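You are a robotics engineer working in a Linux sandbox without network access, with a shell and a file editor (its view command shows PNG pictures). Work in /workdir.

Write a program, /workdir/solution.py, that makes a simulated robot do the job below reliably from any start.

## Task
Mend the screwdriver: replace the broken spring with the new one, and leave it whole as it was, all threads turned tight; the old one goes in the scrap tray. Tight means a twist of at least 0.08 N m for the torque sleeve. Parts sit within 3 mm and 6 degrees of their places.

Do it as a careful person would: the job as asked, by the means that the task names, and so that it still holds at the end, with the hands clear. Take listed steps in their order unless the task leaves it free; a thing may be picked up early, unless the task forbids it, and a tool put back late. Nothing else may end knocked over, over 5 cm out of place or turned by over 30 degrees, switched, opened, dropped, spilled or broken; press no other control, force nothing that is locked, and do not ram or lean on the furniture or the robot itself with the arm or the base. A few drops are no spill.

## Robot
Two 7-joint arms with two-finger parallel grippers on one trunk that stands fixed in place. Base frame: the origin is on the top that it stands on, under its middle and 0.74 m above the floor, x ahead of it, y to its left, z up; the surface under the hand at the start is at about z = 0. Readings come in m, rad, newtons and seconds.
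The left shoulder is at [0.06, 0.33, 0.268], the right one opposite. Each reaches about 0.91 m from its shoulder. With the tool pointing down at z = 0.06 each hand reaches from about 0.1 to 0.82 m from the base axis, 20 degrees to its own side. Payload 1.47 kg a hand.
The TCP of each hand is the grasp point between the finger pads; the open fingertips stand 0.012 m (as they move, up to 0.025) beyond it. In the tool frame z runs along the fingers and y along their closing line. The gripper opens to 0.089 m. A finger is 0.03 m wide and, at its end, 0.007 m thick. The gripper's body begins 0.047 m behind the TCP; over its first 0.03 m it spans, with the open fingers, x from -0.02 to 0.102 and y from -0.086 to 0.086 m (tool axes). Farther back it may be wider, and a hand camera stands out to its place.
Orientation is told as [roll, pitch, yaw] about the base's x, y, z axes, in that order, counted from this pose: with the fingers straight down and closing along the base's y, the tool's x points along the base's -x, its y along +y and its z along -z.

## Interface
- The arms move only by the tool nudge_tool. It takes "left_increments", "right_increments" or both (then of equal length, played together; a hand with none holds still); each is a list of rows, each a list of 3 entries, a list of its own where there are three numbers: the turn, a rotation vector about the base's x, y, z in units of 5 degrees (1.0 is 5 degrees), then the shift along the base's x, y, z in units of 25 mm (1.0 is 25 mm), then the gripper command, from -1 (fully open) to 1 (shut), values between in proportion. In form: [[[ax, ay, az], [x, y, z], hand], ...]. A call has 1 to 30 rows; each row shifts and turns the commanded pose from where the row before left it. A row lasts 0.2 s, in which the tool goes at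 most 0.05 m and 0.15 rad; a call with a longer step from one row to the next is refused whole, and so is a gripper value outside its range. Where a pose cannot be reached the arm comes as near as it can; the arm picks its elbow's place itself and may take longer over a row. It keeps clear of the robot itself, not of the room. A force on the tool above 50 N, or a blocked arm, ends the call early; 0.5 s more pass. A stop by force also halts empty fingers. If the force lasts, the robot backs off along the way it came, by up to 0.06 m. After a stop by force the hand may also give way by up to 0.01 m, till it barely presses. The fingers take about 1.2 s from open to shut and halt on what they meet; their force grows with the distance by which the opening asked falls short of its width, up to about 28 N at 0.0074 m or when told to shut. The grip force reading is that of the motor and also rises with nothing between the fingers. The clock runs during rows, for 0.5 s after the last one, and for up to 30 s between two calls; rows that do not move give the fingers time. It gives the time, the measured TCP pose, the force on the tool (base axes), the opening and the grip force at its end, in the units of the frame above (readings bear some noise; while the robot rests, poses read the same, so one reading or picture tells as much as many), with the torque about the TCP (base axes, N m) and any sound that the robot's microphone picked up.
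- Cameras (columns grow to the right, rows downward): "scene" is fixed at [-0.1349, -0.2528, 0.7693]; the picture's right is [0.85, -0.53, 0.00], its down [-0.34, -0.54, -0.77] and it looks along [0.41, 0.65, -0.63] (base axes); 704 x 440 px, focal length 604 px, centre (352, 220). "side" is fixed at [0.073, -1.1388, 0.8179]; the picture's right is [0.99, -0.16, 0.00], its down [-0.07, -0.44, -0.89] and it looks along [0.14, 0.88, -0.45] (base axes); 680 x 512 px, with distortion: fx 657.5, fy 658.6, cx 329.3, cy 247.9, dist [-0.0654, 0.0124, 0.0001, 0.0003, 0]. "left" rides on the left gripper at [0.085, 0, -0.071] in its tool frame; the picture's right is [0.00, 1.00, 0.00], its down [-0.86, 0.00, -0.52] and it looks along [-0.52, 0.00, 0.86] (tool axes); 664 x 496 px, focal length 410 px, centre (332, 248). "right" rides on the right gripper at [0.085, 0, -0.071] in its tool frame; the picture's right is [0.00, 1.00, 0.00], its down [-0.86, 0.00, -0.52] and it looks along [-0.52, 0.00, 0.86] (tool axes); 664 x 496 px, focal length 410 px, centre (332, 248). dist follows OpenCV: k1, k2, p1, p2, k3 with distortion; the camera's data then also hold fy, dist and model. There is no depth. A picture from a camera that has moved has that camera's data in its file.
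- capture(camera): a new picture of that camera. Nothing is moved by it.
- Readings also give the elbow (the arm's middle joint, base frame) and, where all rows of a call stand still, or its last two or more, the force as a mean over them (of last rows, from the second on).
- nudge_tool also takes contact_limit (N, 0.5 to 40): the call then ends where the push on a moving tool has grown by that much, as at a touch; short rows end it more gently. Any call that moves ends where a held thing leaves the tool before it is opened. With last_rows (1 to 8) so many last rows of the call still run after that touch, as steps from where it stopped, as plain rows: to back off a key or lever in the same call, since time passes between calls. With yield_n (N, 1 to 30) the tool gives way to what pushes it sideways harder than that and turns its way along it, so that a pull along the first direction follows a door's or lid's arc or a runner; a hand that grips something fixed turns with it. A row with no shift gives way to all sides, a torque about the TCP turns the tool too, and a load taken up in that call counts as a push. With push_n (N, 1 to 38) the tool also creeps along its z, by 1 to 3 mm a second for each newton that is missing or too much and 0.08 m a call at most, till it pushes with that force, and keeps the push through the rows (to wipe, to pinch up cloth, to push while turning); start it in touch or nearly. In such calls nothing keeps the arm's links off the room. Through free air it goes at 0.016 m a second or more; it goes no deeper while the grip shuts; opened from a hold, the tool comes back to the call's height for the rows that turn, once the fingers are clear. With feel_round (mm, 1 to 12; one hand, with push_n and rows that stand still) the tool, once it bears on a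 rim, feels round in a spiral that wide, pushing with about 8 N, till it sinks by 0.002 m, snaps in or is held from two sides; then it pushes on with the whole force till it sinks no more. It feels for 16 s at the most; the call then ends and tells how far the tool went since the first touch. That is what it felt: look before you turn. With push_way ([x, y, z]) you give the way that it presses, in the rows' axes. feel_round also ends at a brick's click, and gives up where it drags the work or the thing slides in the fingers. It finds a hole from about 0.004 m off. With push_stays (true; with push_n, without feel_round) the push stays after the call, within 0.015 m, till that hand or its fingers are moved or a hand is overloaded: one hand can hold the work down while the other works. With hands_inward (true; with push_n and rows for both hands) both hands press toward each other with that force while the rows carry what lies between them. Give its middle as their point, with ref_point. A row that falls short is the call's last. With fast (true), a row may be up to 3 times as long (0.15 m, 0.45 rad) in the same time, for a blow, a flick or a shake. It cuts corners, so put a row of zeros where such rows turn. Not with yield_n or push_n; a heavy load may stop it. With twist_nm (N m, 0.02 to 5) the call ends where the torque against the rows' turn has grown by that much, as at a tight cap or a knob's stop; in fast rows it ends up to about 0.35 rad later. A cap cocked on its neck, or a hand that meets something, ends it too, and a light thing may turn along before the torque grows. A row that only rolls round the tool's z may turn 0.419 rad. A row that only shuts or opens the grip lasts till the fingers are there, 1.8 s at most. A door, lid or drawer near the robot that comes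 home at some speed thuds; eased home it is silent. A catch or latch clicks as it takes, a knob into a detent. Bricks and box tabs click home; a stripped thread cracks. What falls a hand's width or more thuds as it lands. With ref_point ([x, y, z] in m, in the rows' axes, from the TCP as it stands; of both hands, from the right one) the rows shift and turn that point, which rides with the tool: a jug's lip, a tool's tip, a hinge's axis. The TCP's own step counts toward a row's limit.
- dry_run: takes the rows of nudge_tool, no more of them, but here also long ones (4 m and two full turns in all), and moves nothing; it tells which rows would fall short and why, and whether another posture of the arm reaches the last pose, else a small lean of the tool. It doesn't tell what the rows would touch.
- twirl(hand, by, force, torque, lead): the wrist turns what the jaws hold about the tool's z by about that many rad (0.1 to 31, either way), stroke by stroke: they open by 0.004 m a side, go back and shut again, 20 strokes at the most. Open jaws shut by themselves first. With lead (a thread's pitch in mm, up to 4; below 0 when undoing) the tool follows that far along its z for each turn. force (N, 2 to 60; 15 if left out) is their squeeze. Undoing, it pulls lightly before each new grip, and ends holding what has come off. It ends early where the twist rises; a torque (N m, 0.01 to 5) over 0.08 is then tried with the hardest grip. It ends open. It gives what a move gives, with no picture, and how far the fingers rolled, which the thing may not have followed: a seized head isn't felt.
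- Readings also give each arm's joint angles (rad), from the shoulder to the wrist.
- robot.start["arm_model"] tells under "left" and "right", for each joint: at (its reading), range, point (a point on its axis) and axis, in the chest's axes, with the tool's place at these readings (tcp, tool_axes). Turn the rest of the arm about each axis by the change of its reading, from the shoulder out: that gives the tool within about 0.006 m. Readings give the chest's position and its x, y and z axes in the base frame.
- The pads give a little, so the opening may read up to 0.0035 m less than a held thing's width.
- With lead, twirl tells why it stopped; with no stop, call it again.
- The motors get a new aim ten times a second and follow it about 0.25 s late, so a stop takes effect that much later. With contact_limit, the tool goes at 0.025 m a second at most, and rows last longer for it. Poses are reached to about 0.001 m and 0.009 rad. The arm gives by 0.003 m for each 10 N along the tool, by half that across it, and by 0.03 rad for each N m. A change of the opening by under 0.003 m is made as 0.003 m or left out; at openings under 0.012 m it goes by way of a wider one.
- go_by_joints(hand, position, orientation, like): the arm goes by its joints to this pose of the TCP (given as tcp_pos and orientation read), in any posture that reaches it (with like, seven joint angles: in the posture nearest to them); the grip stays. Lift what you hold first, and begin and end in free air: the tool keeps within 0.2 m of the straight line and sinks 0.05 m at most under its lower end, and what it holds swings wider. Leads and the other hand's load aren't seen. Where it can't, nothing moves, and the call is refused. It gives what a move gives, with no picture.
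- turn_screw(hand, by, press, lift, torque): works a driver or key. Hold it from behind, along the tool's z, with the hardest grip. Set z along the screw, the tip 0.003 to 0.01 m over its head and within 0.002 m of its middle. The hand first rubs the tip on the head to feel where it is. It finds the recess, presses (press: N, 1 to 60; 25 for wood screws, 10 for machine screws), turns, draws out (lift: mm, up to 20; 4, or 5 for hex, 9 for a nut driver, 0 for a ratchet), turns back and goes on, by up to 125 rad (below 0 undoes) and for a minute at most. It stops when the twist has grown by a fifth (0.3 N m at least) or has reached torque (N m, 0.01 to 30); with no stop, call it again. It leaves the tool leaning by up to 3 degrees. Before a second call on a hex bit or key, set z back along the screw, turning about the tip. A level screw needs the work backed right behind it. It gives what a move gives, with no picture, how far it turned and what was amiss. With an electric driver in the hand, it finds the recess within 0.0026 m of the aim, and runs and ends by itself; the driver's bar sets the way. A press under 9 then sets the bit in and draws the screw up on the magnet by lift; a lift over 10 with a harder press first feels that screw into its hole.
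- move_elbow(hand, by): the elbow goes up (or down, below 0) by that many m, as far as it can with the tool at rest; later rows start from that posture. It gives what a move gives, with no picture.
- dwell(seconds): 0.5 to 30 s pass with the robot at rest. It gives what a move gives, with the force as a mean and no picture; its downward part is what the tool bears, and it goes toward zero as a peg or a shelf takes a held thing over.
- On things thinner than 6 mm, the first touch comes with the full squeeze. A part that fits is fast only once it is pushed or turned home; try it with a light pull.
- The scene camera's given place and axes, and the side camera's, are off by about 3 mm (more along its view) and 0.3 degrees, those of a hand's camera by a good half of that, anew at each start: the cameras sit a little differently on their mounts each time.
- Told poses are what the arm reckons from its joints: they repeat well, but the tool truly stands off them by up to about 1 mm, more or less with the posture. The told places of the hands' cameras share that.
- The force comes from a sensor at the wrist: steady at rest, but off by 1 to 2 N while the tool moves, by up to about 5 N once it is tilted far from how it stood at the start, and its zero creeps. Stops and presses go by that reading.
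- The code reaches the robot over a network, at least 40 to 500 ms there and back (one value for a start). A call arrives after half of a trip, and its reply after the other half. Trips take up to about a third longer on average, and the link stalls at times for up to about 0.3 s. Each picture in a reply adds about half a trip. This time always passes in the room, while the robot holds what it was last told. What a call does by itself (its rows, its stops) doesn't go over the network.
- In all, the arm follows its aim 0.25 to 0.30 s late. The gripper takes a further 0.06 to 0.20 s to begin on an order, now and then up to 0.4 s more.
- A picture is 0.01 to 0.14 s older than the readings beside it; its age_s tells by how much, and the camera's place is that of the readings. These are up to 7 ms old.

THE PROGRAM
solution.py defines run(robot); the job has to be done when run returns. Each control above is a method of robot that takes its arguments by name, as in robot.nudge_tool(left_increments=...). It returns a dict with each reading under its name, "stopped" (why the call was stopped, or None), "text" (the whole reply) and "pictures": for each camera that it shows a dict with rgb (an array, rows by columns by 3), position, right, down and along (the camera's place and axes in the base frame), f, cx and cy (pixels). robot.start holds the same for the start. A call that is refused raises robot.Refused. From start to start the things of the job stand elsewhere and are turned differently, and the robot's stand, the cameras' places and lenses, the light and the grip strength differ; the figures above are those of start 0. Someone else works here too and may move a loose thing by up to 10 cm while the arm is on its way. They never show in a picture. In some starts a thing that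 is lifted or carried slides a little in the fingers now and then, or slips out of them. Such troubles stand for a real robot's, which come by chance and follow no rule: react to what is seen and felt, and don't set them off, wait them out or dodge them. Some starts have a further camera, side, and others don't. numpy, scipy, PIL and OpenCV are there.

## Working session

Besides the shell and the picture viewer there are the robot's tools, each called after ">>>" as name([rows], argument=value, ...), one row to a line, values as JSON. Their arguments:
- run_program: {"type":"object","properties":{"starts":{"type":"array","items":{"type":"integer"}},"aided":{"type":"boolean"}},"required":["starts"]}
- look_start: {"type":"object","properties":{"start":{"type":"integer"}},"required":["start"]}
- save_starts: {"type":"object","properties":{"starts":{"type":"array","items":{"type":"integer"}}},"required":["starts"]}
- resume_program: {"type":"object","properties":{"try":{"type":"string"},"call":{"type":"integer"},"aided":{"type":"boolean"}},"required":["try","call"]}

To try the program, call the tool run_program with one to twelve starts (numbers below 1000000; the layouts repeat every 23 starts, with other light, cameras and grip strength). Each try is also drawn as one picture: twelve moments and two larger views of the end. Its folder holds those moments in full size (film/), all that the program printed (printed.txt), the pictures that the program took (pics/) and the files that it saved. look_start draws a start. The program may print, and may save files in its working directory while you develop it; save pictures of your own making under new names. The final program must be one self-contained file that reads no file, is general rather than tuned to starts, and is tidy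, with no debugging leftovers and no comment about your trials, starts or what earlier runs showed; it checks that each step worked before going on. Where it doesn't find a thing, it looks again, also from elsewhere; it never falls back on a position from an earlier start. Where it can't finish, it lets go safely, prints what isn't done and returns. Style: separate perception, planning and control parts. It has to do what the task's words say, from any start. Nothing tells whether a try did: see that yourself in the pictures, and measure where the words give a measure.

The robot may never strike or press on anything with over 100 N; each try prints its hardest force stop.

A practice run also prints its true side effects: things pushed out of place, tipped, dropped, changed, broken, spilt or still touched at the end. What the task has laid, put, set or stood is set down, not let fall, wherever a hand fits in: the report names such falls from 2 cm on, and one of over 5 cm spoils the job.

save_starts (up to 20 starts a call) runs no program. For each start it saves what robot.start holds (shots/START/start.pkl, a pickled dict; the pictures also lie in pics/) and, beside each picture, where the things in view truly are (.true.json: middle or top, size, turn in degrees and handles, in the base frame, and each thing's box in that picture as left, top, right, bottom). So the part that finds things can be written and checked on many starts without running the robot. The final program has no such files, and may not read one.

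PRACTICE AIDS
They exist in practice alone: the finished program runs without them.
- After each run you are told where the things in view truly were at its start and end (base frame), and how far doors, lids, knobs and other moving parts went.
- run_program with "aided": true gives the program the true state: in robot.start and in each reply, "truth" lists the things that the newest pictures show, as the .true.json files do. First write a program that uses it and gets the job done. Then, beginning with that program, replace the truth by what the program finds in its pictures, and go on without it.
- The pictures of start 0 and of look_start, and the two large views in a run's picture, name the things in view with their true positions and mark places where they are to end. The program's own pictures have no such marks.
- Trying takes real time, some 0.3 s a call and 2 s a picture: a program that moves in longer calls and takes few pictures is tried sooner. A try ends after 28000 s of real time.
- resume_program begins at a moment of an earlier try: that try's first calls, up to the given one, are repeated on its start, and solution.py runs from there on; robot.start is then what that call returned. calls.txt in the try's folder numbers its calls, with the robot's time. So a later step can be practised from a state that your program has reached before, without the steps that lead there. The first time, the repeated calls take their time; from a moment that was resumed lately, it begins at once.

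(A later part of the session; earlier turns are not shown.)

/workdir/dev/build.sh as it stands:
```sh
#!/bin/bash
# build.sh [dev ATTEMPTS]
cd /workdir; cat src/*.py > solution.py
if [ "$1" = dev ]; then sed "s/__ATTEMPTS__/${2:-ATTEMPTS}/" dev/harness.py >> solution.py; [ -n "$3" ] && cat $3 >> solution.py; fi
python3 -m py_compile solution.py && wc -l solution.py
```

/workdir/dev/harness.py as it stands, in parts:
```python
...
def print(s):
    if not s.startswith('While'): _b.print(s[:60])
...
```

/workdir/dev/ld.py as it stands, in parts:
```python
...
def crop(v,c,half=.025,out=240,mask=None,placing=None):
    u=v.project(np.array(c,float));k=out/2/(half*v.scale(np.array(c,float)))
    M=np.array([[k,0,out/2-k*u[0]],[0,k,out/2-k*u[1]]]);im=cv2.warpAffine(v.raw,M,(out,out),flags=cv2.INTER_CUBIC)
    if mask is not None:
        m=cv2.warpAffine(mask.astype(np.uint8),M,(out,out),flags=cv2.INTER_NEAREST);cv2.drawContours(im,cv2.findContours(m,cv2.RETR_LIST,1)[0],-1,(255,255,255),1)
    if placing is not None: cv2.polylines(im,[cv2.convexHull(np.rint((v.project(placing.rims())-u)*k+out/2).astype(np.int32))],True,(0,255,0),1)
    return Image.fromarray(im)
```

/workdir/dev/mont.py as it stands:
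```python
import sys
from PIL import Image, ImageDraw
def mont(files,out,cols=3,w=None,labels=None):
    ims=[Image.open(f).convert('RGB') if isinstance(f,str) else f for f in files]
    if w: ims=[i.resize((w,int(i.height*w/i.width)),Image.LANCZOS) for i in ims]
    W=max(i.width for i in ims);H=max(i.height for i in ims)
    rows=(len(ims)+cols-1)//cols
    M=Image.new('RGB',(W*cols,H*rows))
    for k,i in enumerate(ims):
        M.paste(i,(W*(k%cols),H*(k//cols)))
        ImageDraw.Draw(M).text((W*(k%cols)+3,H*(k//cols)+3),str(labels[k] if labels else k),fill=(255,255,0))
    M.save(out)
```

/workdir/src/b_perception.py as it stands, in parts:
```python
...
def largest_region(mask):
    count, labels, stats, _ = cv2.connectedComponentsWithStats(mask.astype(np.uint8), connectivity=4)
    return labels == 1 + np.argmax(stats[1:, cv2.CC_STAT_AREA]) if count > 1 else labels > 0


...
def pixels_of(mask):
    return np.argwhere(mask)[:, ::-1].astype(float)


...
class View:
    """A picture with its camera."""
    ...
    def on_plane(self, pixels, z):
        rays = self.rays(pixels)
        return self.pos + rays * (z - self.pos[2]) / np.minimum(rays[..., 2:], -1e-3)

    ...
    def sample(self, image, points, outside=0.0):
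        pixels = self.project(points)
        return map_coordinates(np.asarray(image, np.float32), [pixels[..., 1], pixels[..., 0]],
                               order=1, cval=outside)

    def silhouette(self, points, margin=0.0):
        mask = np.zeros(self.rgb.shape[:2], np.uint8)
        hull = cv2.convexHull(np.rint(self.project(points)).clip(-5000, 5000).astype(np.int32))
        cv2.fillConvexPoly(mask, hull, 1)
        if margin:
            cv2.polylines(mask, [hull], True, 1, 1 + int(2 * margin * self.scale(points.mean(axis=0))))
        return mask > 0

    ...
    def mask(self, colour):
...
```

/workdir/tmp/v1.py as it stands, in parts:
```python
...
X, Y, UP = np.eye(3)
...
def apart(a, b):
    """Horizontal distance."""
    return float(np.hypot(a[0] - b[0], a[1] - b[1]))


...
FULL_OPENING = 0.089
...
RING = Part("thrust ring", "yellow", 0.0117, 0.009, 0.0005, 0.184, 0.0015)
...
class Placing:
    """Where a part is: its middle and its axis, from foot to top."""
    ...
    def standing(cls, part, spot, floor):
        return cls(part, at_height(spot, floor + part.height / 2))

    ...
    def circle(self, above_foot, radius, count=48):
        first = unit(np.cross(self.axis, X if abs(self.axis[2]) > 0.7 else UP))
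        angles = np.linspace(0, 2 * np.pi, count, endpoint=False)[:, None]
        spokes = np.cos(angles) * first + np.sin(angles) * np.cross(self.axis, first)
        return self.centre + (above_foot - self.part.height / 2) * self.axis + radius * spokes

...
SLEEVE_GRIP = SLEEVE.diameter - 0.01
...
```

View /workdir/runs/017_start123/film.png

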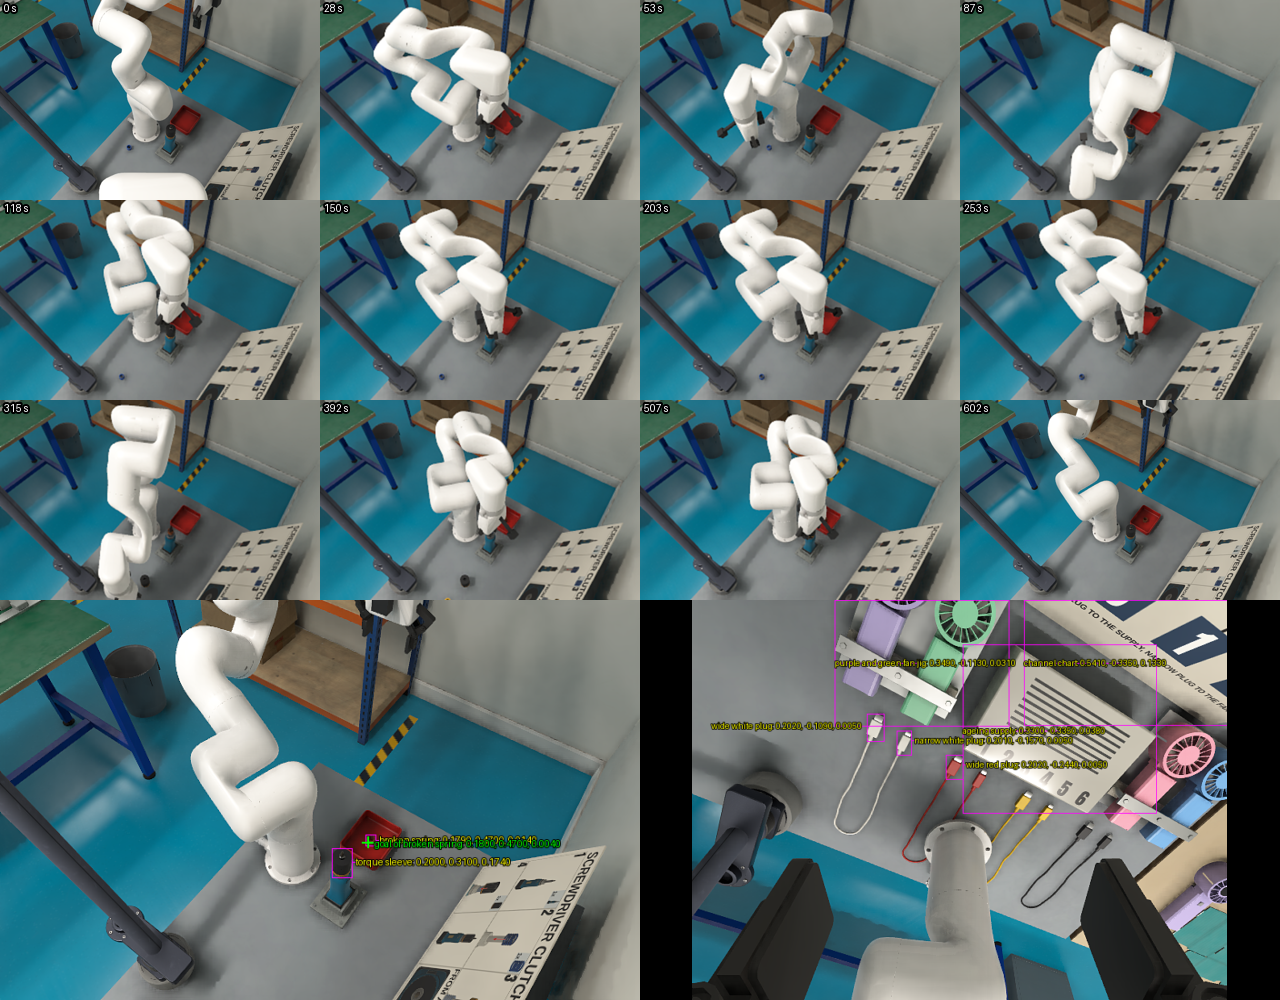

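```bash
cd /workdir/dev && cat > t21.py <<'E'
from ld import *
def pv(run,n,cam='left'):
    b=f'/workdir/runs/{run}/pics/{n:03d}_{cam}'
    j=json.load(open(b+'.json'));rgb=np.array(Image.open(b+'.png').convert('RGB'))
    return j,rgb
if __name__=='__main__':
    ims=[]
    for r,ns in(('017_start119',(211,220,230)),('017_start123',(235,244,253)),('017_start125',(230,239,249))):
        for n in ns:
            j,rgb=pv(r,n)
            v=View(dict(j,rgb=rgb)); m=largest_region(v.mask('yellow')&(v.silhouette(np.array([[.05,-.05,0],[.35,-.05,0],[.35,.3,0],[.05,.3,0]]))))
            print(r,n,v.on_plane(pixels_of(m).mean(0),.005) if m.any() else None)
            if n!=ns[1]: ims.append(Image.fromarray(rgb).resize((443,331)))
    mont(ims[::2]+ims[1::2],'/workdir/tmp/m.png',3)
E
python3 t21.py
```

```text
017_start119 211 [0.182 0.023 0.005]
017_start119 220 [0.219 0.065 0.005]
017_start119 230 [0.219 0.057 0.005]
017_start123 235 [0.188 0.044 0.005]
017_start123 244 [0.153 0.115 0.005]
017_start123 253 [0.146 0.108 0.005]
017_start125 230 [0.232 0.17  0.005]
017_start125 239 [0.179 0.213 0.005]
017_start125 249 [0.184 0.217 0.005]
```

View /workdir/tmp/m.png

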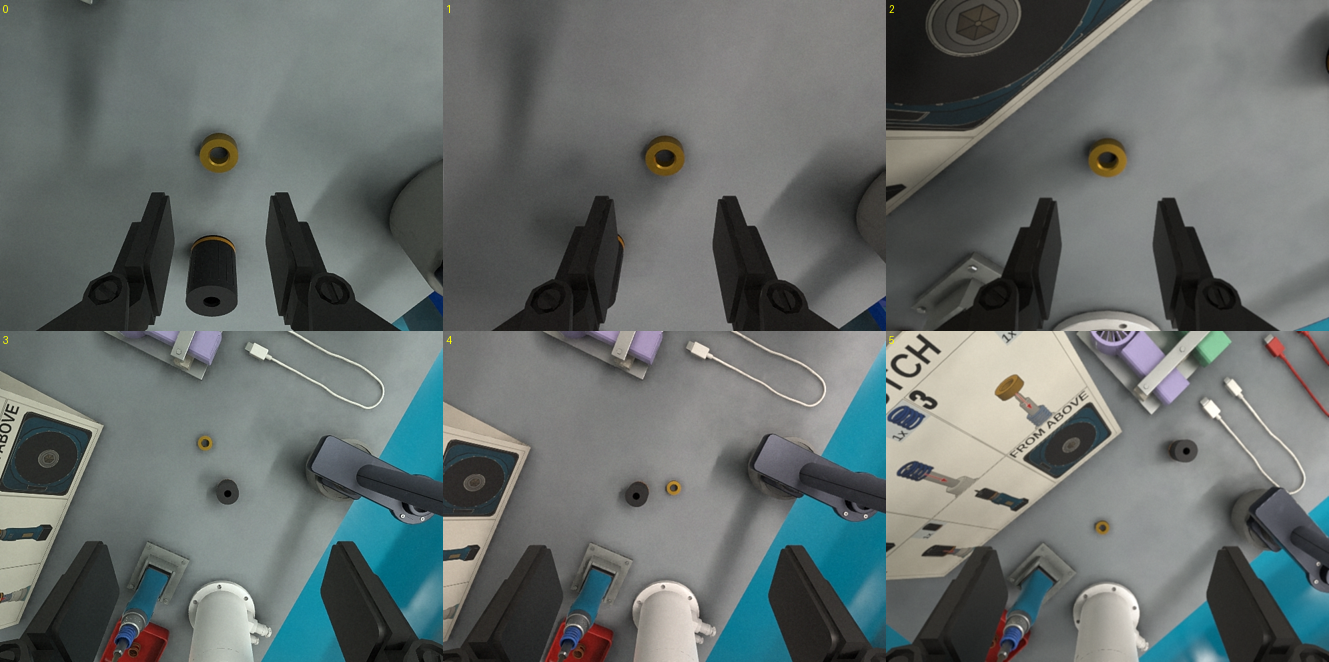

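```bash
cd /workdir && for r in 119 123 125; do echo $r; grep -n capture runs/017_start$r/calls.txt | awk '{print $1}' | cut -d: -f2 | tr '\n' ' '; echo; done; cat > solution.py <<'E'
def run(robot):
    print(robot.start['left_tcp_pos'], robot.start['left_finger_gap'])
    o=robot.capture(camera='left')
    print([(t['name'],t.get('centre')) for t in o['truth'] if 'ring' in t['name']])
    o=robot.capture(camera='scene')
    print([(t['name'],t.get('centre')) for t in o['truth'] if 'ring' in t['name']])
E
```

```text
119
7 10 13 16 19 21 23 26 27 30 33 97 104 110 113 117 124 130 133 137 138 145 151 154 161 170 173 181 184 187 190 191 192 195 198 201 208 217 220 227 246 281 
123
7 10 13 16 19 21 23 26 27 30 33 37 44 49 53 123 130 136 139 142 149 155 158 162 163 170 176 179 186 195 198 206 209 212 215 216 217 220 223 226 233 242 245 252 261 301 
125
7 10 13 16 19 21 23 26 27 30 33 36 43 49 52 115 122 128 131 135 142 148 151 155 156 163 169 173 180 189 192 200 203 206 209 210 211 214 217 220 227 233 236 239 246 255 258 265 284 319 
```

>>> resume_program(try="017_start119", call=174, aided=true)

```text
start 119: the program ran to its end; ended at 394 s after 2 calls; force stops 0; side effects: none; picture: runs/018_start119/film.png
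truly, at the start (base frame, m): new spring middle [0.272, 0.147, 0.01], turned -5.0 degrees; torque sleeve middle [0.2, 0.31, 0.174], turned -90.0 degrees; scrap tray top [0.18, 0.47, 0.004], turned -90.0 degrees; purple and green fan jig middle [0.349, -0.113, 0.031], turned -90.0 degrees
truly, at the end (base frame, m): new spring middle [0.201, 0.311, 0.174], turned 28.0 degrees; thrust ring middle [0.22, 0.057, 0.005], turned -138.0 degrees; torque sleeve middle [0.152, 0.112, 0.023], turned -85.0 degrees; broken spring middle [0.18, 0.471, 0.014], turned -47.0 degrees; scrap tray top [0.18, 0.47, 0.004], turned -90.0 degrees; wide white plug middle [0.202, -0.109, 0.005], turned -90.0 degrees; narrow white plug middle [0.201, -0.157, 0.005], turned -90.0 degrees; white charging lead middle [0.079, -0.132, 0.002]; purple and green fan jig middle [0.349, -0.113, 0.031], turned -90.0 degrees; wide red plug middle [0.202, -0.244, 0.005], turned -90.0 degrees; cordless screwdriver middle [0.2, 0.31, 0.114], turned -90.0 degrees; ageing supply middle [0.33, -0.335, 0.038], turned -90.0 degrees; clutch leaflet middle [0.491, 0.308, 0.133], turned -93.0 degrees; channel chart middle [0.541, -0.335, 0.133], turned -90.0 degrees; scrap tray middle [0.18, 0.47, 0.015], turned -90.0 degrees
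[0.1822, 0.0228, 0.0462] 0.0432
[('new spring', [0.201, 0.311, 0.174]), ('thrust ring', [0.22, 0.057, 0.005])]
[('new spring', [0.201, 0.311, 0.174]), ('thrust ring', [0.22, 0.057, 0.005]), ('broken spring', [0.18, 0.471, 0.014])]
```

```bash
cd /workdir && bash dev/build.sh && cmp solution.py tmp/v1.py
```

```text
1767 solution.py
```

>>> run_program(starts=[127,128,129,130,131,132,133,134,135,136,137,2312])

```text
start 127: the program ran to its end; ended at 614 s after 268 calls; force stops 0; side effects: none; picture: runs/019_start127/film.png
truly, at the start (base frame, m): new spring middle [0.22, 0.42, 0.01], turned 73.0 degrees; torque sleeve middle [0.2, 0.36, 0.174], turned -90.0 degrees; scrap tray top [0.18, 0.52, 0.004], turned -90.0 degrees; ageing supply middle [0.33, -0.285, 0.038], turned -90.0 degrees; channel chart middle [0.541, -0.285, 0.133], turned -90.0 degrees; pink and blue fan jig middle [0.349, -0.507, 0.031], turned -90.0 degrees; wide red plug middle [0.202, -0.193, 0.005], turned -90.0 degrees; purple and green fan jig middle [0.349, -0.063, 0.031], turned -90.0 degrees; narrow white plug middle [0.201, -0.106, 0.005], turned -90.0 degrees
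truly, at the end (base frame, m): new spring middle [0.201, 0.36, 0.174], turned -3.0 degrees; torque sleeve middle [0.2, 0.36, 0.174], turned -71.0 degrees; broken spring middle [0.181, 0.519, 0.014], turned -64.0 degrees; scrap tray top [0.18, 0.52, 0.004], turned -90.0 degrees; ageing supply middle [0.33, -0.285, 0.038], turned -90.0 degrees; channel chart middle [0.541, -0.285, 0.133], turned -90.0 degrees; purple and green fan jig middle [0.349, -0.063, 0.031], turned -90.0 degrees; scrap tray middle [0.18, 0.52, 0.015], turned -90.0 degrees; wide red plug middle [0.202, -0.193, 0.005], turned -90.0 degrees; narrow white plug middle [0.201, -0.106, 0.005], turned -90.0 degrees
The screwdriver is mended.

start 128: the program ran to its end; ended at 600 s after 292 calls; force stops 0; side effects: none; picture: runs/019_start128/film.png
truly, at the start (base frame, m): new spring middle [0.201, 0.164, 0.01], turned 138.0 degrees; torque sleeve middle [0.2, 0.31, 0.174], turned -90.0 degrees; scrap tray top [0.18, 0.47, 0.004], turned -90.0 degrees; purple and green fan jig middle [0.349, -0.113, 0.031], turned -90.0 degrees; clutch leaflet middle [0.43, 0.282, 0.133], turned -106.0 degrees; wide white plug middle [0.202, -0.109, 0.005], turned -90.0 degrees; cordless screwdriver middle [0.2, 0.31, 0.114], turned -90.0 degrees; narrow white plug middle [0.201, -0.157, 0.005], turned -90.0 degrees
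truly, at the end (base frame, m): new spring middle [0.2, 0.31, 0.174], turned 175.0 degrees; torque sleeve middle [0.2, 0.31, 0.174], turned -78.0 degrees; broken spring middle [0.178, 0.471, 0.014], turned -43.0 degrees; scrap tray top [0.18, 0.47, 0.004], turned -90.0 degrees; purple and green fan jig middle [0.349, -0.113, 0.031], turned -90.0 degrees; ageing supply middle [0.33, -0.335, 0.038], turned -90.0 degrees; channel chart middle [0.541, -0.335, 0.133], turned -90.0 degrees; narrow white plug middle [0.201, -0.157, 0.005], turned -90.0 degrees; wide red plug middle [0.202, -0.244, 0.005], turned -90.0 degrees; wide white plug middle [0.202, -0.109, 0.005], turned -90.0 degrees
The screwdriver is mended.

start 129: the program ran to its end; ended at 550 s after 255 calls; force stops 0; side effects: none; picture: runs/019_start129/film.png
truly, at the start (base frame, m): new spring middle [0.318, 0.379, 0.01], turned -7.0 degrees; torque sleeve middle [0.2, 0.31, 0.174], turned -90.0 degrees; scrap tray top [0.18, 0.47, 0.004], turned -90.0 degrees; purple and green fan jig middle [0.349, -0.113, 0.031], turned -90.0 degrees; cordless screwdriver middle [0.2, 0.31, 0.114], turned -90.0 degrees; clutch leaflet middle [0.489, 0.293, 0.133], turned -90.0 degrees; wide white plug middle [0.202, -0.109, 0.005], turned -90.0 degrees; scrap tray middle [0.18, 0.47, 0.015], turned -90.0 degrees
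truly, at the end (base frame, m): new spring middle [0.2, 0.31, 0.174], turned -27.0 degrees; torque sleeve middle [0.2, 0.31, 0.174], turned -25.0 degrees; broken spring middle [0.18, 0.471, 0.014], turned -39.0 degrees; scrap tray top [0.18, 0.47, 0.004], turned -90.0 degrees; purple and green fan jig middle [0.349, -0.113, 0.031], turned -90.0 degrees; ageing supply middle [0.33, -0.335, 0.038], turned -90.0 degrees; channel chart middle [0.541, -0.335, 0.133], turned -90.0 degrees; narrow white plug middle [0.201, -0.157, 0.005], turned -90.0 degrees; wide red plug middle [0.202, -0.244, 0.005], turned -90.0 degrees; wide white plug middle [0.202, -0.109, 0.005], turned -90.0 degrees
The screwdriver is mended.

start 130: the program ran to its end; ended at 633 s after 281 calls; force stops 0; side effects: none; picture: runs/019_start130/film.png
truly, at the start (base frame, m): new spring middle [0.073, 0.205, 0.01], turned -159.0 degrees; torque sleeve middle [0.2, 0.31, 0.174], turned -90.0 degrees; scrap tray top [0.18, 0.47, 0.004], turned -90.0 degrees; clutch leaflet middle [0.41, 0.209, 0.133], turned -99.0 degrees; purple and green fan jig middle [0.349, -0.113, 0.031], turned -90.0 degrees; wide white plug middle [0.202, -0.109, 0.005], turned -90.0 degrees; narrow white plug middle [0.201, -0.157, 0.005], turned -90.0 degrees; cordless screwdriver middle [0.2, 0.31, 0.114], turned -90.0 degrees
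truly, at the end (base frame, m): torque sleeve middle [0.2, 0.31, 0.174], turned -96.0 degrees; broken spring middle [0.177, 0.471, 0.014], turned -46.0 degrees; scrap tray top [0.18, 0.47, 0.004], turned -90.0 degrees; purple and green fan jig middle [0.349, -0.113, 0.031], turned -90.0 degrees; ageing supply middle [0.33, -0.335, 0.038], turned -90.0 degrees; channel chart middle [0.541, -0.335, 0.133], turned -90.0 degrees; narrow white plug middle [0.201, -0.157, 0.005], turned -90.0 degrees; wide red plug middle [0.202, -0.244, 0.005], turned -90.0 degrees; wide white plug middle [0.202, -0.109, 0.005], turned -90.0 degrees
The screwdriver is mended.

start 131: the program ran to its end; ended at 610 s after 283 calls; force stops 0; side effects: none; picture: runs/019_start131/film.png
truly, at the start (base frame, m): new spring middle [0.041, 0.199, 0.01], turned 143.0 degrees; torque sleeve middle [0.2, 0.31, 0.174], turned -90.0 degrees; scrap tray top [0.18, 0.47, 0.004], turned -90.0 degrees; purple and green fan jig middle [0.349, -0.113, 0.031], turned -90.0 degrees
truly, at the end (base frame, m): new spring middle [0.2, 0.309, 0.174], turned -153.0 degrees; torque sleeve middle [0.2, 0.31, 0.174], turned -116.0 degrees; broken spring middle [0.178, 0.469, 0.014], turned -49.0 degrees; scrap tray top [0.18, 0.47, 0.004], turned -90.0 degrees; purple and green fan jig middle [0.349, -0.113, 0.031], turned -90.0 degrees; ageing supply middle [0.33, -0.335, 0.038], turned -90.0 degrees; channel chart middle [0.541, -0.335, 0.133], turned -90.0 degrees; narrow white plug middle [0.201, -0.157, 0.005], turned -90.0 degrees; wide red plug middle [0.202, -0.244, 0.005], turned -90.0 degrees; wide white plug middle [0.202, -0.109, 0.005], turned -90.0 degrees
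The screwdriver is mended.

start 132: the program ran to its end; ended at 542 s after 290 calls; force stops 0; side effects: none; picture: runs/019_start132/film.png
truly, at the start (base frame, m): new spring middle [0.026, 0.22, 0.01], turned -173.0 degrees; torque sleeve middle [0.2, 0.31, 0.174], turned -90.0 degrees; scrap tray top [0.18, 0.47, 0.004], turned -90.0 degrees; clutch leaflet middle [0.422, 0.25, 0.133], turned -110.0 degrees; purple and green fan jig middle [0.349, -0.113, 0.031], turned -90.0 degrees; cordless screwdriver middle [0.2, 0.31, 0.114], turned -90.0 degrees; wide white plug middle [0.202, -0.109, 0.005], turned -90.0 degrees; narrow white plug middle [0.201, -0.157, 0.005], turned -90.0 degrees
truly, at the end (base frame, m): new spring middle [0.2, 0.309, 0.174], turned -13.0 degrees; torque sleeve middle [0.2, 0.31, 0.174], turned 95.0 degrees; broken spring middle [0.18, 0.472, 0.014], turned -45.0 degrees; scrap tray top [0.18, 0.47, 0.004], turned -90.0 degrees; purple and green fan jig middle [0.349, -0.113, 0.031], turned -90.0 degrees; ageing supply middle [0.33, -0.335, 0.038], turned -90.0 degrees; channel chart middle [0.541, -0.335, 0.133], turned -90.0 degrees; narrow white plug middle [0.201, -0.157, 0.005], turned -90.0 degrees; wide red plug middle [0.202, -0.244, 0.005], turned -90.0 degrees; wide white plug middle [0.202, -0.109, 0.005], turned -90.0 degrees
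The screwdriver is mended.

start 133: the program ran to its end; ended at 490 s after 275 calls; force stops 0; side effects: none; picture: runs/019_start133/film.png
truly, at the start (base frame, m): new spring middle [0.277, 0.249, 0.01], turned -95.0 degrees; torque sleeve middle [0.2, 0.31, 0.174], turned -90.0 degrees; scrap tray top [0.18, 0.47, 0.004], turned -90.0 degrees; clutch leaflet middle [0.449, 0.218, 0.133], turned -92.0 degrees; purple and green fan jig middle [0.349, -0.113, 0.031], turned -90.0 degrees; cordless screwdriver middle [0.2, 0.31, 0.114], turned -90.0 degrees; wide white plug middle [0.202, -0.109, 0.005], turned -90.0 degrees
truly, at the end (base frame, m): new spring middle [0.2, 0.31, 0.174], turned -99.0 degrees; torque sleeve middle [0.2, 0.31, 0.174], turned 135.0 degrees; broken spring middle [0.179, 0.471, 0.014], turned -47.0 degrees; scrap tray top [0.18, 0.47, 0.004], turned -90.0 degrees; purple and green fan jig middle [0.349, -0.113, 0.031], turned -90.0 degrees; ageing supply middle [0.33, -0.335, 0.038], turned -90.0 degrees; channel chart middle [0.541, -0.335, 0.133], turned -90.0 degrees; narrow white plug middle [0.201, -0.157, 0.005], turned -90.0 degrees; wide red plug middle [0.202, -0.244, 0.005], turned -90.0 degrees; wide white plug middle [0.202, -0.109, 0.005], turned -90.0 degrees
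The screwdriver is mended.

start 134: the program ran to its end; ended at 578 s after 284 calls; force stops 0; side effects: none; picture: runs/019_start134/film.png
truly, at the start (base frame, m): new spring middle [0.213, 0.205, 0.01], turned 132.0 degrees; torque sleeve middle [0.2, 0.31, 0.174], turned -90.0 degrees; scrap tray top [0.18, 0.47, 0.004], turned -90.0 degrees; clutch leaflet middle [0.421, 0.278, 0.133], turned -85.0 degrees; purple and green fan jig middle [0.349, -0.113, 0.031], turned -90.0 degrees; cordless screwdriver middle [0.2, 0.31, 0.114], turned -90.0 degrees; wide white plug middle [0.202, -0.109, 0.005], turned -90.0 degrees
truly, at the end (base frame, m): new spring middle [0.2, 0.309, 0.174], turned 174.0 degrees; torque sleeve middle [0.2, 0.31, 0.174], turned 95.0 degrees; broken spring middle [0.178, 0.469, 0.014], turned -36.0 degrees; scrap tray top [0.18, 0.47, 0.004], turned -90.0 degrees; purple and green fan jig middle [0.349, -0.113, 0.031], turned -90.0 degrees; ageing supply middle [0.33, -0.335, 0.038], turned -90.0 degrees; channel chart middle [0.541, -0.335, 0.133], turned -90.0 degrees; narrow white plug middle [0.201, -0.156, 0.005], turned -90.0 degrees; wide red plug middle [0.202, -0.243, 0.005], turned -90.0 degrees; wide white plug middle [0.202, -0.109, 0.005], turned -90.0 degrees
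The screwdriver is mended.

start 135: the program ran to its end; ended at 567 s after 271 calls; force stops 0; side effects: none; picture: runs/019_start135/film.png
truly, at the start (base frame, m): new spring middle [0.1, 0.137, 0.01], turned -46.0 degrees; torque sleeve middle [0.2, 0.31, 0.174], turned -90.0 degrees; scrap tray top [0.18, 0.47, 0.004], turned -90.0 degrees; purple and green fan jig middle [0.349, -0.113, 0.031], turned -90.0 degrees
truly, at the end (base frame, m): torque sleeve middle [0.2, 0.31, 0.174], turned -103.0 degrees; broken spring middle [0.18, 0.47, 0.014], turned -44.0 degrees; scrap tray top [0.18, 0.47, 0.004], turned -90.0 degrees; purple and green fan jig middle [0.349, -0.113, 0.031], turned -90.0 degrees; ageing supply middle [0.33, -0.335, 0.038], turned -90.0 degrees; channel chart middle [0.541, -0.335, 0.133], turned -90.0 degrees; narrow white plug middle [0.201, -0.156, 0.005], turned -90.0 degrees; wide red plug middle [0.202, -0.243, 0.005], turned -90.0 degrees; wide white plug middle [0.202, -0.109, 0.005], turned -90.0 degrees
The screwdriver is mended.

start 136: the program ran to its end; ended at 552 s after 261 calls; force stops 0; side effects: none; picture: runs/019_start136/film.png
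truly, at the start (base frame, m): new spring middle [0.22, 0.175, 0.01], turned -88.0 degrees; torque sleeve middle [0.2, 0.36, 0.174], turned -90.0 degrees; scrap tray top [0.18, 0.52, 0.004], turned -90.0 degrees; purple and green fan jig middle [0.349, -0.063, 0.031], turned -90.0 degrees; clutch leaflet middle [0.391, 0.327, 0.133], turned -88.0 degrees
truly, at the end (base frame, m): new spring middle [0.2, 0.36, 0.174], turned -30.0 degrees; torque sleeve middle [0.2, 0.36, 0.174], turned -38.0 degrees; broken spring middle [0.18, 0.522, 0.014], turned -65.0 degrees; scrap tray top [0.18, 0.52, 0.004], turned -90.0 degrees; ageing supply middle [0.33, -0.285, 0.038], turned -90.0 degrees; channel chart middle [0.541, -0.285, 0.133], turned -90.0 degrees; purple and green fan jig middle [0.349, -0.063, 0.031], turned -90.0 degrees; scrap tray middle [0.18, 0.52, 0.015], turned -90.0 degrees; wide red plug middle [0.202, -0.194, 0.005], turned -90.0 degrees; narrow white plug middle [0.201, -0.107, 0.005], turned -90.0 degrees
The screwdriver is mended.

start 137: the program ran to its end; ended at 750 s after 347 calls; force stops 0; side effects: none; picture: runs/019_start137/film.png
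truly, at the start (base frame, m): new spring middle [0.302, 0.372, 0.01], turned -153.0 degrees; torque sleeve middle [0.2, 0.31, 0.174], turned -90.0 degrees; scrap tray top [0.18, 0.47, 0.004], turned -90.0 degrees; purple and green fan jig middle [0.349, -0.113, 0.031], turned -90.0 degrees; clutch leaflet middle [0.46, 0.3, 0.133], turned -96.0 degrees
truly, at the end (base frame, m): new spring middle [0.2, 0.31, 0.174], turned -142.0 degrees; thrust ring middle [0.2, 0.31, 0.189], turned -106.0 degrees; torque sleeve middle [0.2, 0.31, 0.174], turned -60.0 degrees; broken spring middle [0.178, 0.468, 0.014], turned -45.0 degrees; scrap tray top [0.18, 0.47, 0.004], turned -90.0 degrees; purple and green fan jig middle [0.349, -0.113, 0.031], turned -90.0 degrees; ageing supply middle [0.33, -0.335, 0.038], turned -90.0 degrees; channel chart middle [0.541, -0.335, 0.133], turned -90.0 degrees; narrow white plug middle [0.201, -0.157, 0.005], turned -90.0 degrees; wide red plug middle [0.202, -0.244, 0.005], turned -90.0 degrees; wide white plug middle [0.202, -0.109, 0.005], turned -90.0 degrees
While trying to fit the new spring: the new spring is not where it was.
While trying to fit the torque sleeve: the torque sleeve slipped out of the fingers.
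The screwdriver is mended.

start 2312: the program ran to its end; ended at 749 s after 337 calls; force stops 0; side effects: none; picture: runs/019_start2312/film.png
truly, at the start (base frame, m): new spring middle [0.22, 0.42, 0.01], turned 73.0 degrees; torque sleeve middle [0.2, 0.36, 0.174], turned -90.0 degrees; scrap tray top [0.18, 0.52, 0.004], turned -90.0 degrees; channel chart middle [0.541, -0.285, 0.133], turned -90.0 degrees; ageing supply middle [0.33, -0.285, 0.038], turned -90.0 degrees; pink and blue fan jig middle [0.349, -0.507, 0.031], turned -90.0 degrees; purple and green fan jig middle [0.349, -0.063, 0.031], turned -90.0 degrees; wide red plug middle [0.202, -0.193, 0.005], turned -90.0 degrees
truly, at the end (base frame, m): thrust ring middle [0.2, 0.36, 0.189], turned -104.0 degrees; torque sleeve middle [0.2, 0.36, 0.174], turned -105.0 degrees; broken spring middle [0.18, 0.522, 0.014], turned -62.0 degrees; scrap tray top [0.18, 0.52, 0.004], turned -90.0 degrees; ageing supply middle [0.33, -0.285, 0.038], turned -90.0 degrees; channel chart middle [0.541, -0.285, 0.133], turned -90.0 degrees; purple and green fan jig middle [0.349, -0.063, 0.031], turned -90.0 degrees; scrap tray middle [0.18, 0.52, 0.015], turned -90.0 degrees; wide red plug middle [0.202, -0.193, 0.005], turned -90.0 degrees; narrow white plug middle [0.201, -0.106, 0.005], turned -90.0 degrees
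While trying to fit the new spring: the new spring is not in the fingers.
The screwdriver is mended.
```

```bash
cd /workdir/dev && cat > t22.py <<'E'
from t21 import *
import sys
ims=[]
for d in sorted(x for g in sys.argv[1].split(',') for x in glob.glob('/workdir/runs/'+g)):
    r=d.split('/')[-1]; s=int(r.split('start')[1]); y=.36 if s%23 in(10,12,21) else .31
    sp=np.array([.2,y,0]); best=None
    for f in sorted(glob.glob(d+'/pics/*_left.json'))[::-1]:
        n=int(os.path.basename(f)[:3]); j,rgb=pv(r,n); v=View(dict(j,rgb=rgb)); v.raw=rgb
        if abs(v.pos[2]-.343)<.01 and apart(v.pos,sp)<.1 and v.sample(v.mask('yellow'),Placing.standing(RING,sp,.184).circle(.009,.009)).mean()>.3:
            best=v;break
    print(r,n if best else None,end='; ')
    if best: ims.append(crop(best,sp+UP*.18,.035,160))
mont(ims,'/workdir/tmp/m.png',8)
E
python3 t22.py '017*,019*'; cd ..; cat src/*.py > solution.py; cat >> solution.py <<'E'

def run(robot):
    st=dict(robot.start)
    print([k for k in st if 'model' in k])
    def yaw():
        return [(t.get('centre'),t.get('yaw'),t.get('tilt')) for t in robot.capture(camera='left')['truth'] if t['name']=='torque sleeve']
    print(st['left_tcp_pos'],st['left_finger_gap'],yaw())
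    g=1-2*SLEEVE_GRIP/FULL_OPENING
    z=[0,0,0]
    m0=robot.dwell(seconds=.5)['left_moment'][2]
    robot.nudge_tool(left_increments=[[z,z,g]]*2)
    out=[]
    for i in range(12):
        o=robot.nudge_tool(left_increments=[[[0,0,.3],z,g],[z,z,g]]); out.append(round(o['left_moment'][2]-m0,3))
    print('undoing twist',out,yaw())
E
tail -9 runs/019_start133/calls.txt
```

```text
017_start115 259; 017_start116 258; 017_start117 296; 017_start118 237; 017_start119 269; 017_start120 259; 017_start121 267; 017_start122 261; 017_start123 292; 017_start124 286; 017_start125 308; 017_start126 260; 019_start127 263; 019_start128 284; 019_start129 236; 019_start130 262; 019_start131 262; 019_start132 266; 019_start133 243; 019_start134 263; 019_start135 260; 019_start136 240; 019_start137 346; 019_start2312 310; 267 476.1 s nudge_tool
268 477.1 s nudge_tool
269 477.9 s nudge_tool
270 479.3 s nudge_tool
271 479.4 s capture
272 481.9 s nudge_tool
273 482.4 s dry_run
274 489.0 s nudge_tool
275 490.4 s nudge_tool
```

View /workdir/tmp/m.png

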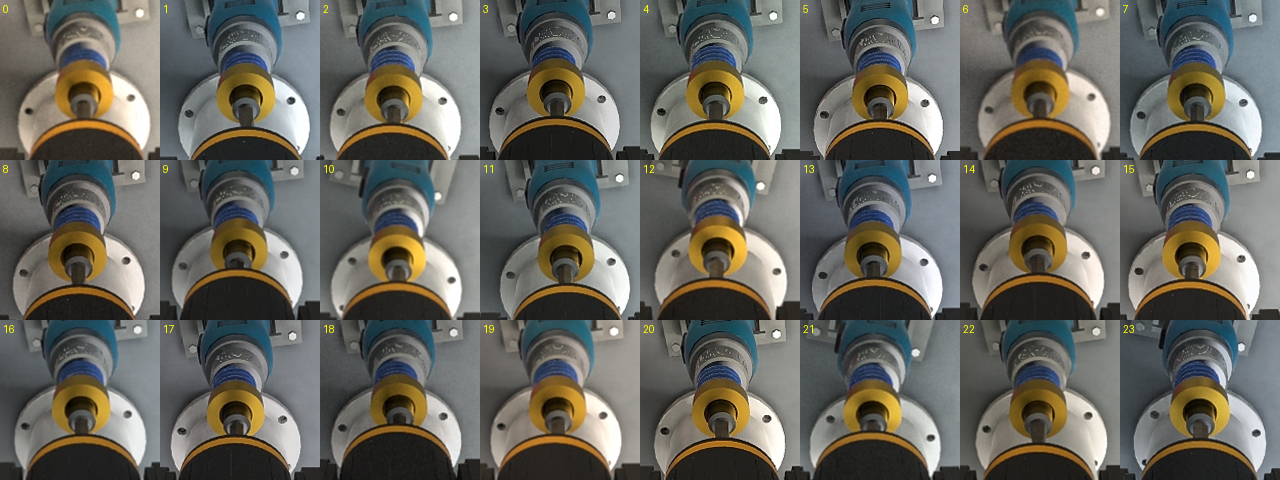

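>>> resume_program(try="019_start133", call=271, aided=true)

```text
start 133: the program ran to its end; ended at 495 s after 16 calls; force stops 0; side effects: cl sleeve is still touched; picture: runs/020_start133/film.png
truly, at the start (base frame, m): new spring middle [0.277, 0.249, 0.01], turned -95.0 degrees; torque sleeve middle [0.2, 0.31, 0.174], turned -90.0 degrees; scrap tray top [0.18, 0.47, 0.004], turned -90.0 degrees; clutch leaflet middle [0.449, 0.218, 0.133], turned -92.0 degrees; purple and green fan jig middle [0.349, -0.113, 0.031], turned -90.0 degrees; cordless screwdriver middle [0.2, 0.31, 0.114], turned -90.0 degrees; wide white plug middle [0.202, -0.109, 0.005], turned -90.0 degrees
truly, at the end (base frame, m): new spring middle [0.199, 0.311, 0.174], turned -98.0 degrees; torque sleeve middle [0.2, 0.311, 0.175], turned 153.0 degrees; scrap tray top [0.18, 0.47, 0.004], turned -90.0 degrees; cordless screwdriver middle [0.2, 0.31, 0.114], turned -89.0 degrees; scrap tray middle [0.18, 0.47, 0.015], turned -90.0 degrees; clutch leaflet middle [0.449, 0.218, 0.133], turned -92.0 degrees; purple and green fan jig middle [0.349, -0.113, 0.031], turned -90.0 degrees; ageing supply middle [0.33, -0.335, 0.038], turned -90.0 degrees; channel chart middle [0.541, -0.335, 0.133], turned -90.0 degrees; narrow white plug middle [0.201, -0.157, 0.005], turned -90.0 degrees; wide red plug middle [0.202, -0.244, 0.005], turned -90.0 degrees; wide white plug middle [0.202, -0.109, 0.005], turned -90.0 degrees
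['arm_model']
[0.1999, 0.312, 0.1918] 0.057 [([0.2, 0.31, 0.174], 135.0, 0)]
undoing twist [-0.14, -0.12, -0.15, -0.15, -0.14, -0.13, -0.13, -0.13, -0.1, -0.1, -0.09, -0.08] [([0.2, 0.311, 0.175], 153.0, 0)]
```

```bash
cd /workdir && bash dev/build.sh && cmp solution.py tmp/v1.py && python3 -c "
import random;random.seed(5);print([random.randrange(1000,999999) for _ in range(48)])"
```

```text
1767 solution.py
[654159, 268853, 778820, 376951, 834820, 724985, 989230, 883388, 776839, 684704, 968127, 556787, 31414, 882168, 489240, 814651, 990181, 262150, 681499, 55372, 945662, 165470, 119705, 390853, 492854, 911631, 259550, 400253, 571174, 107927, 602820, 262442, 14751, 767701, 228257, 428977, 294058, 191920, 961857, 910596, 803921, 409354, 168357, 799936, 836869, 76425, 146508, 648942]
```

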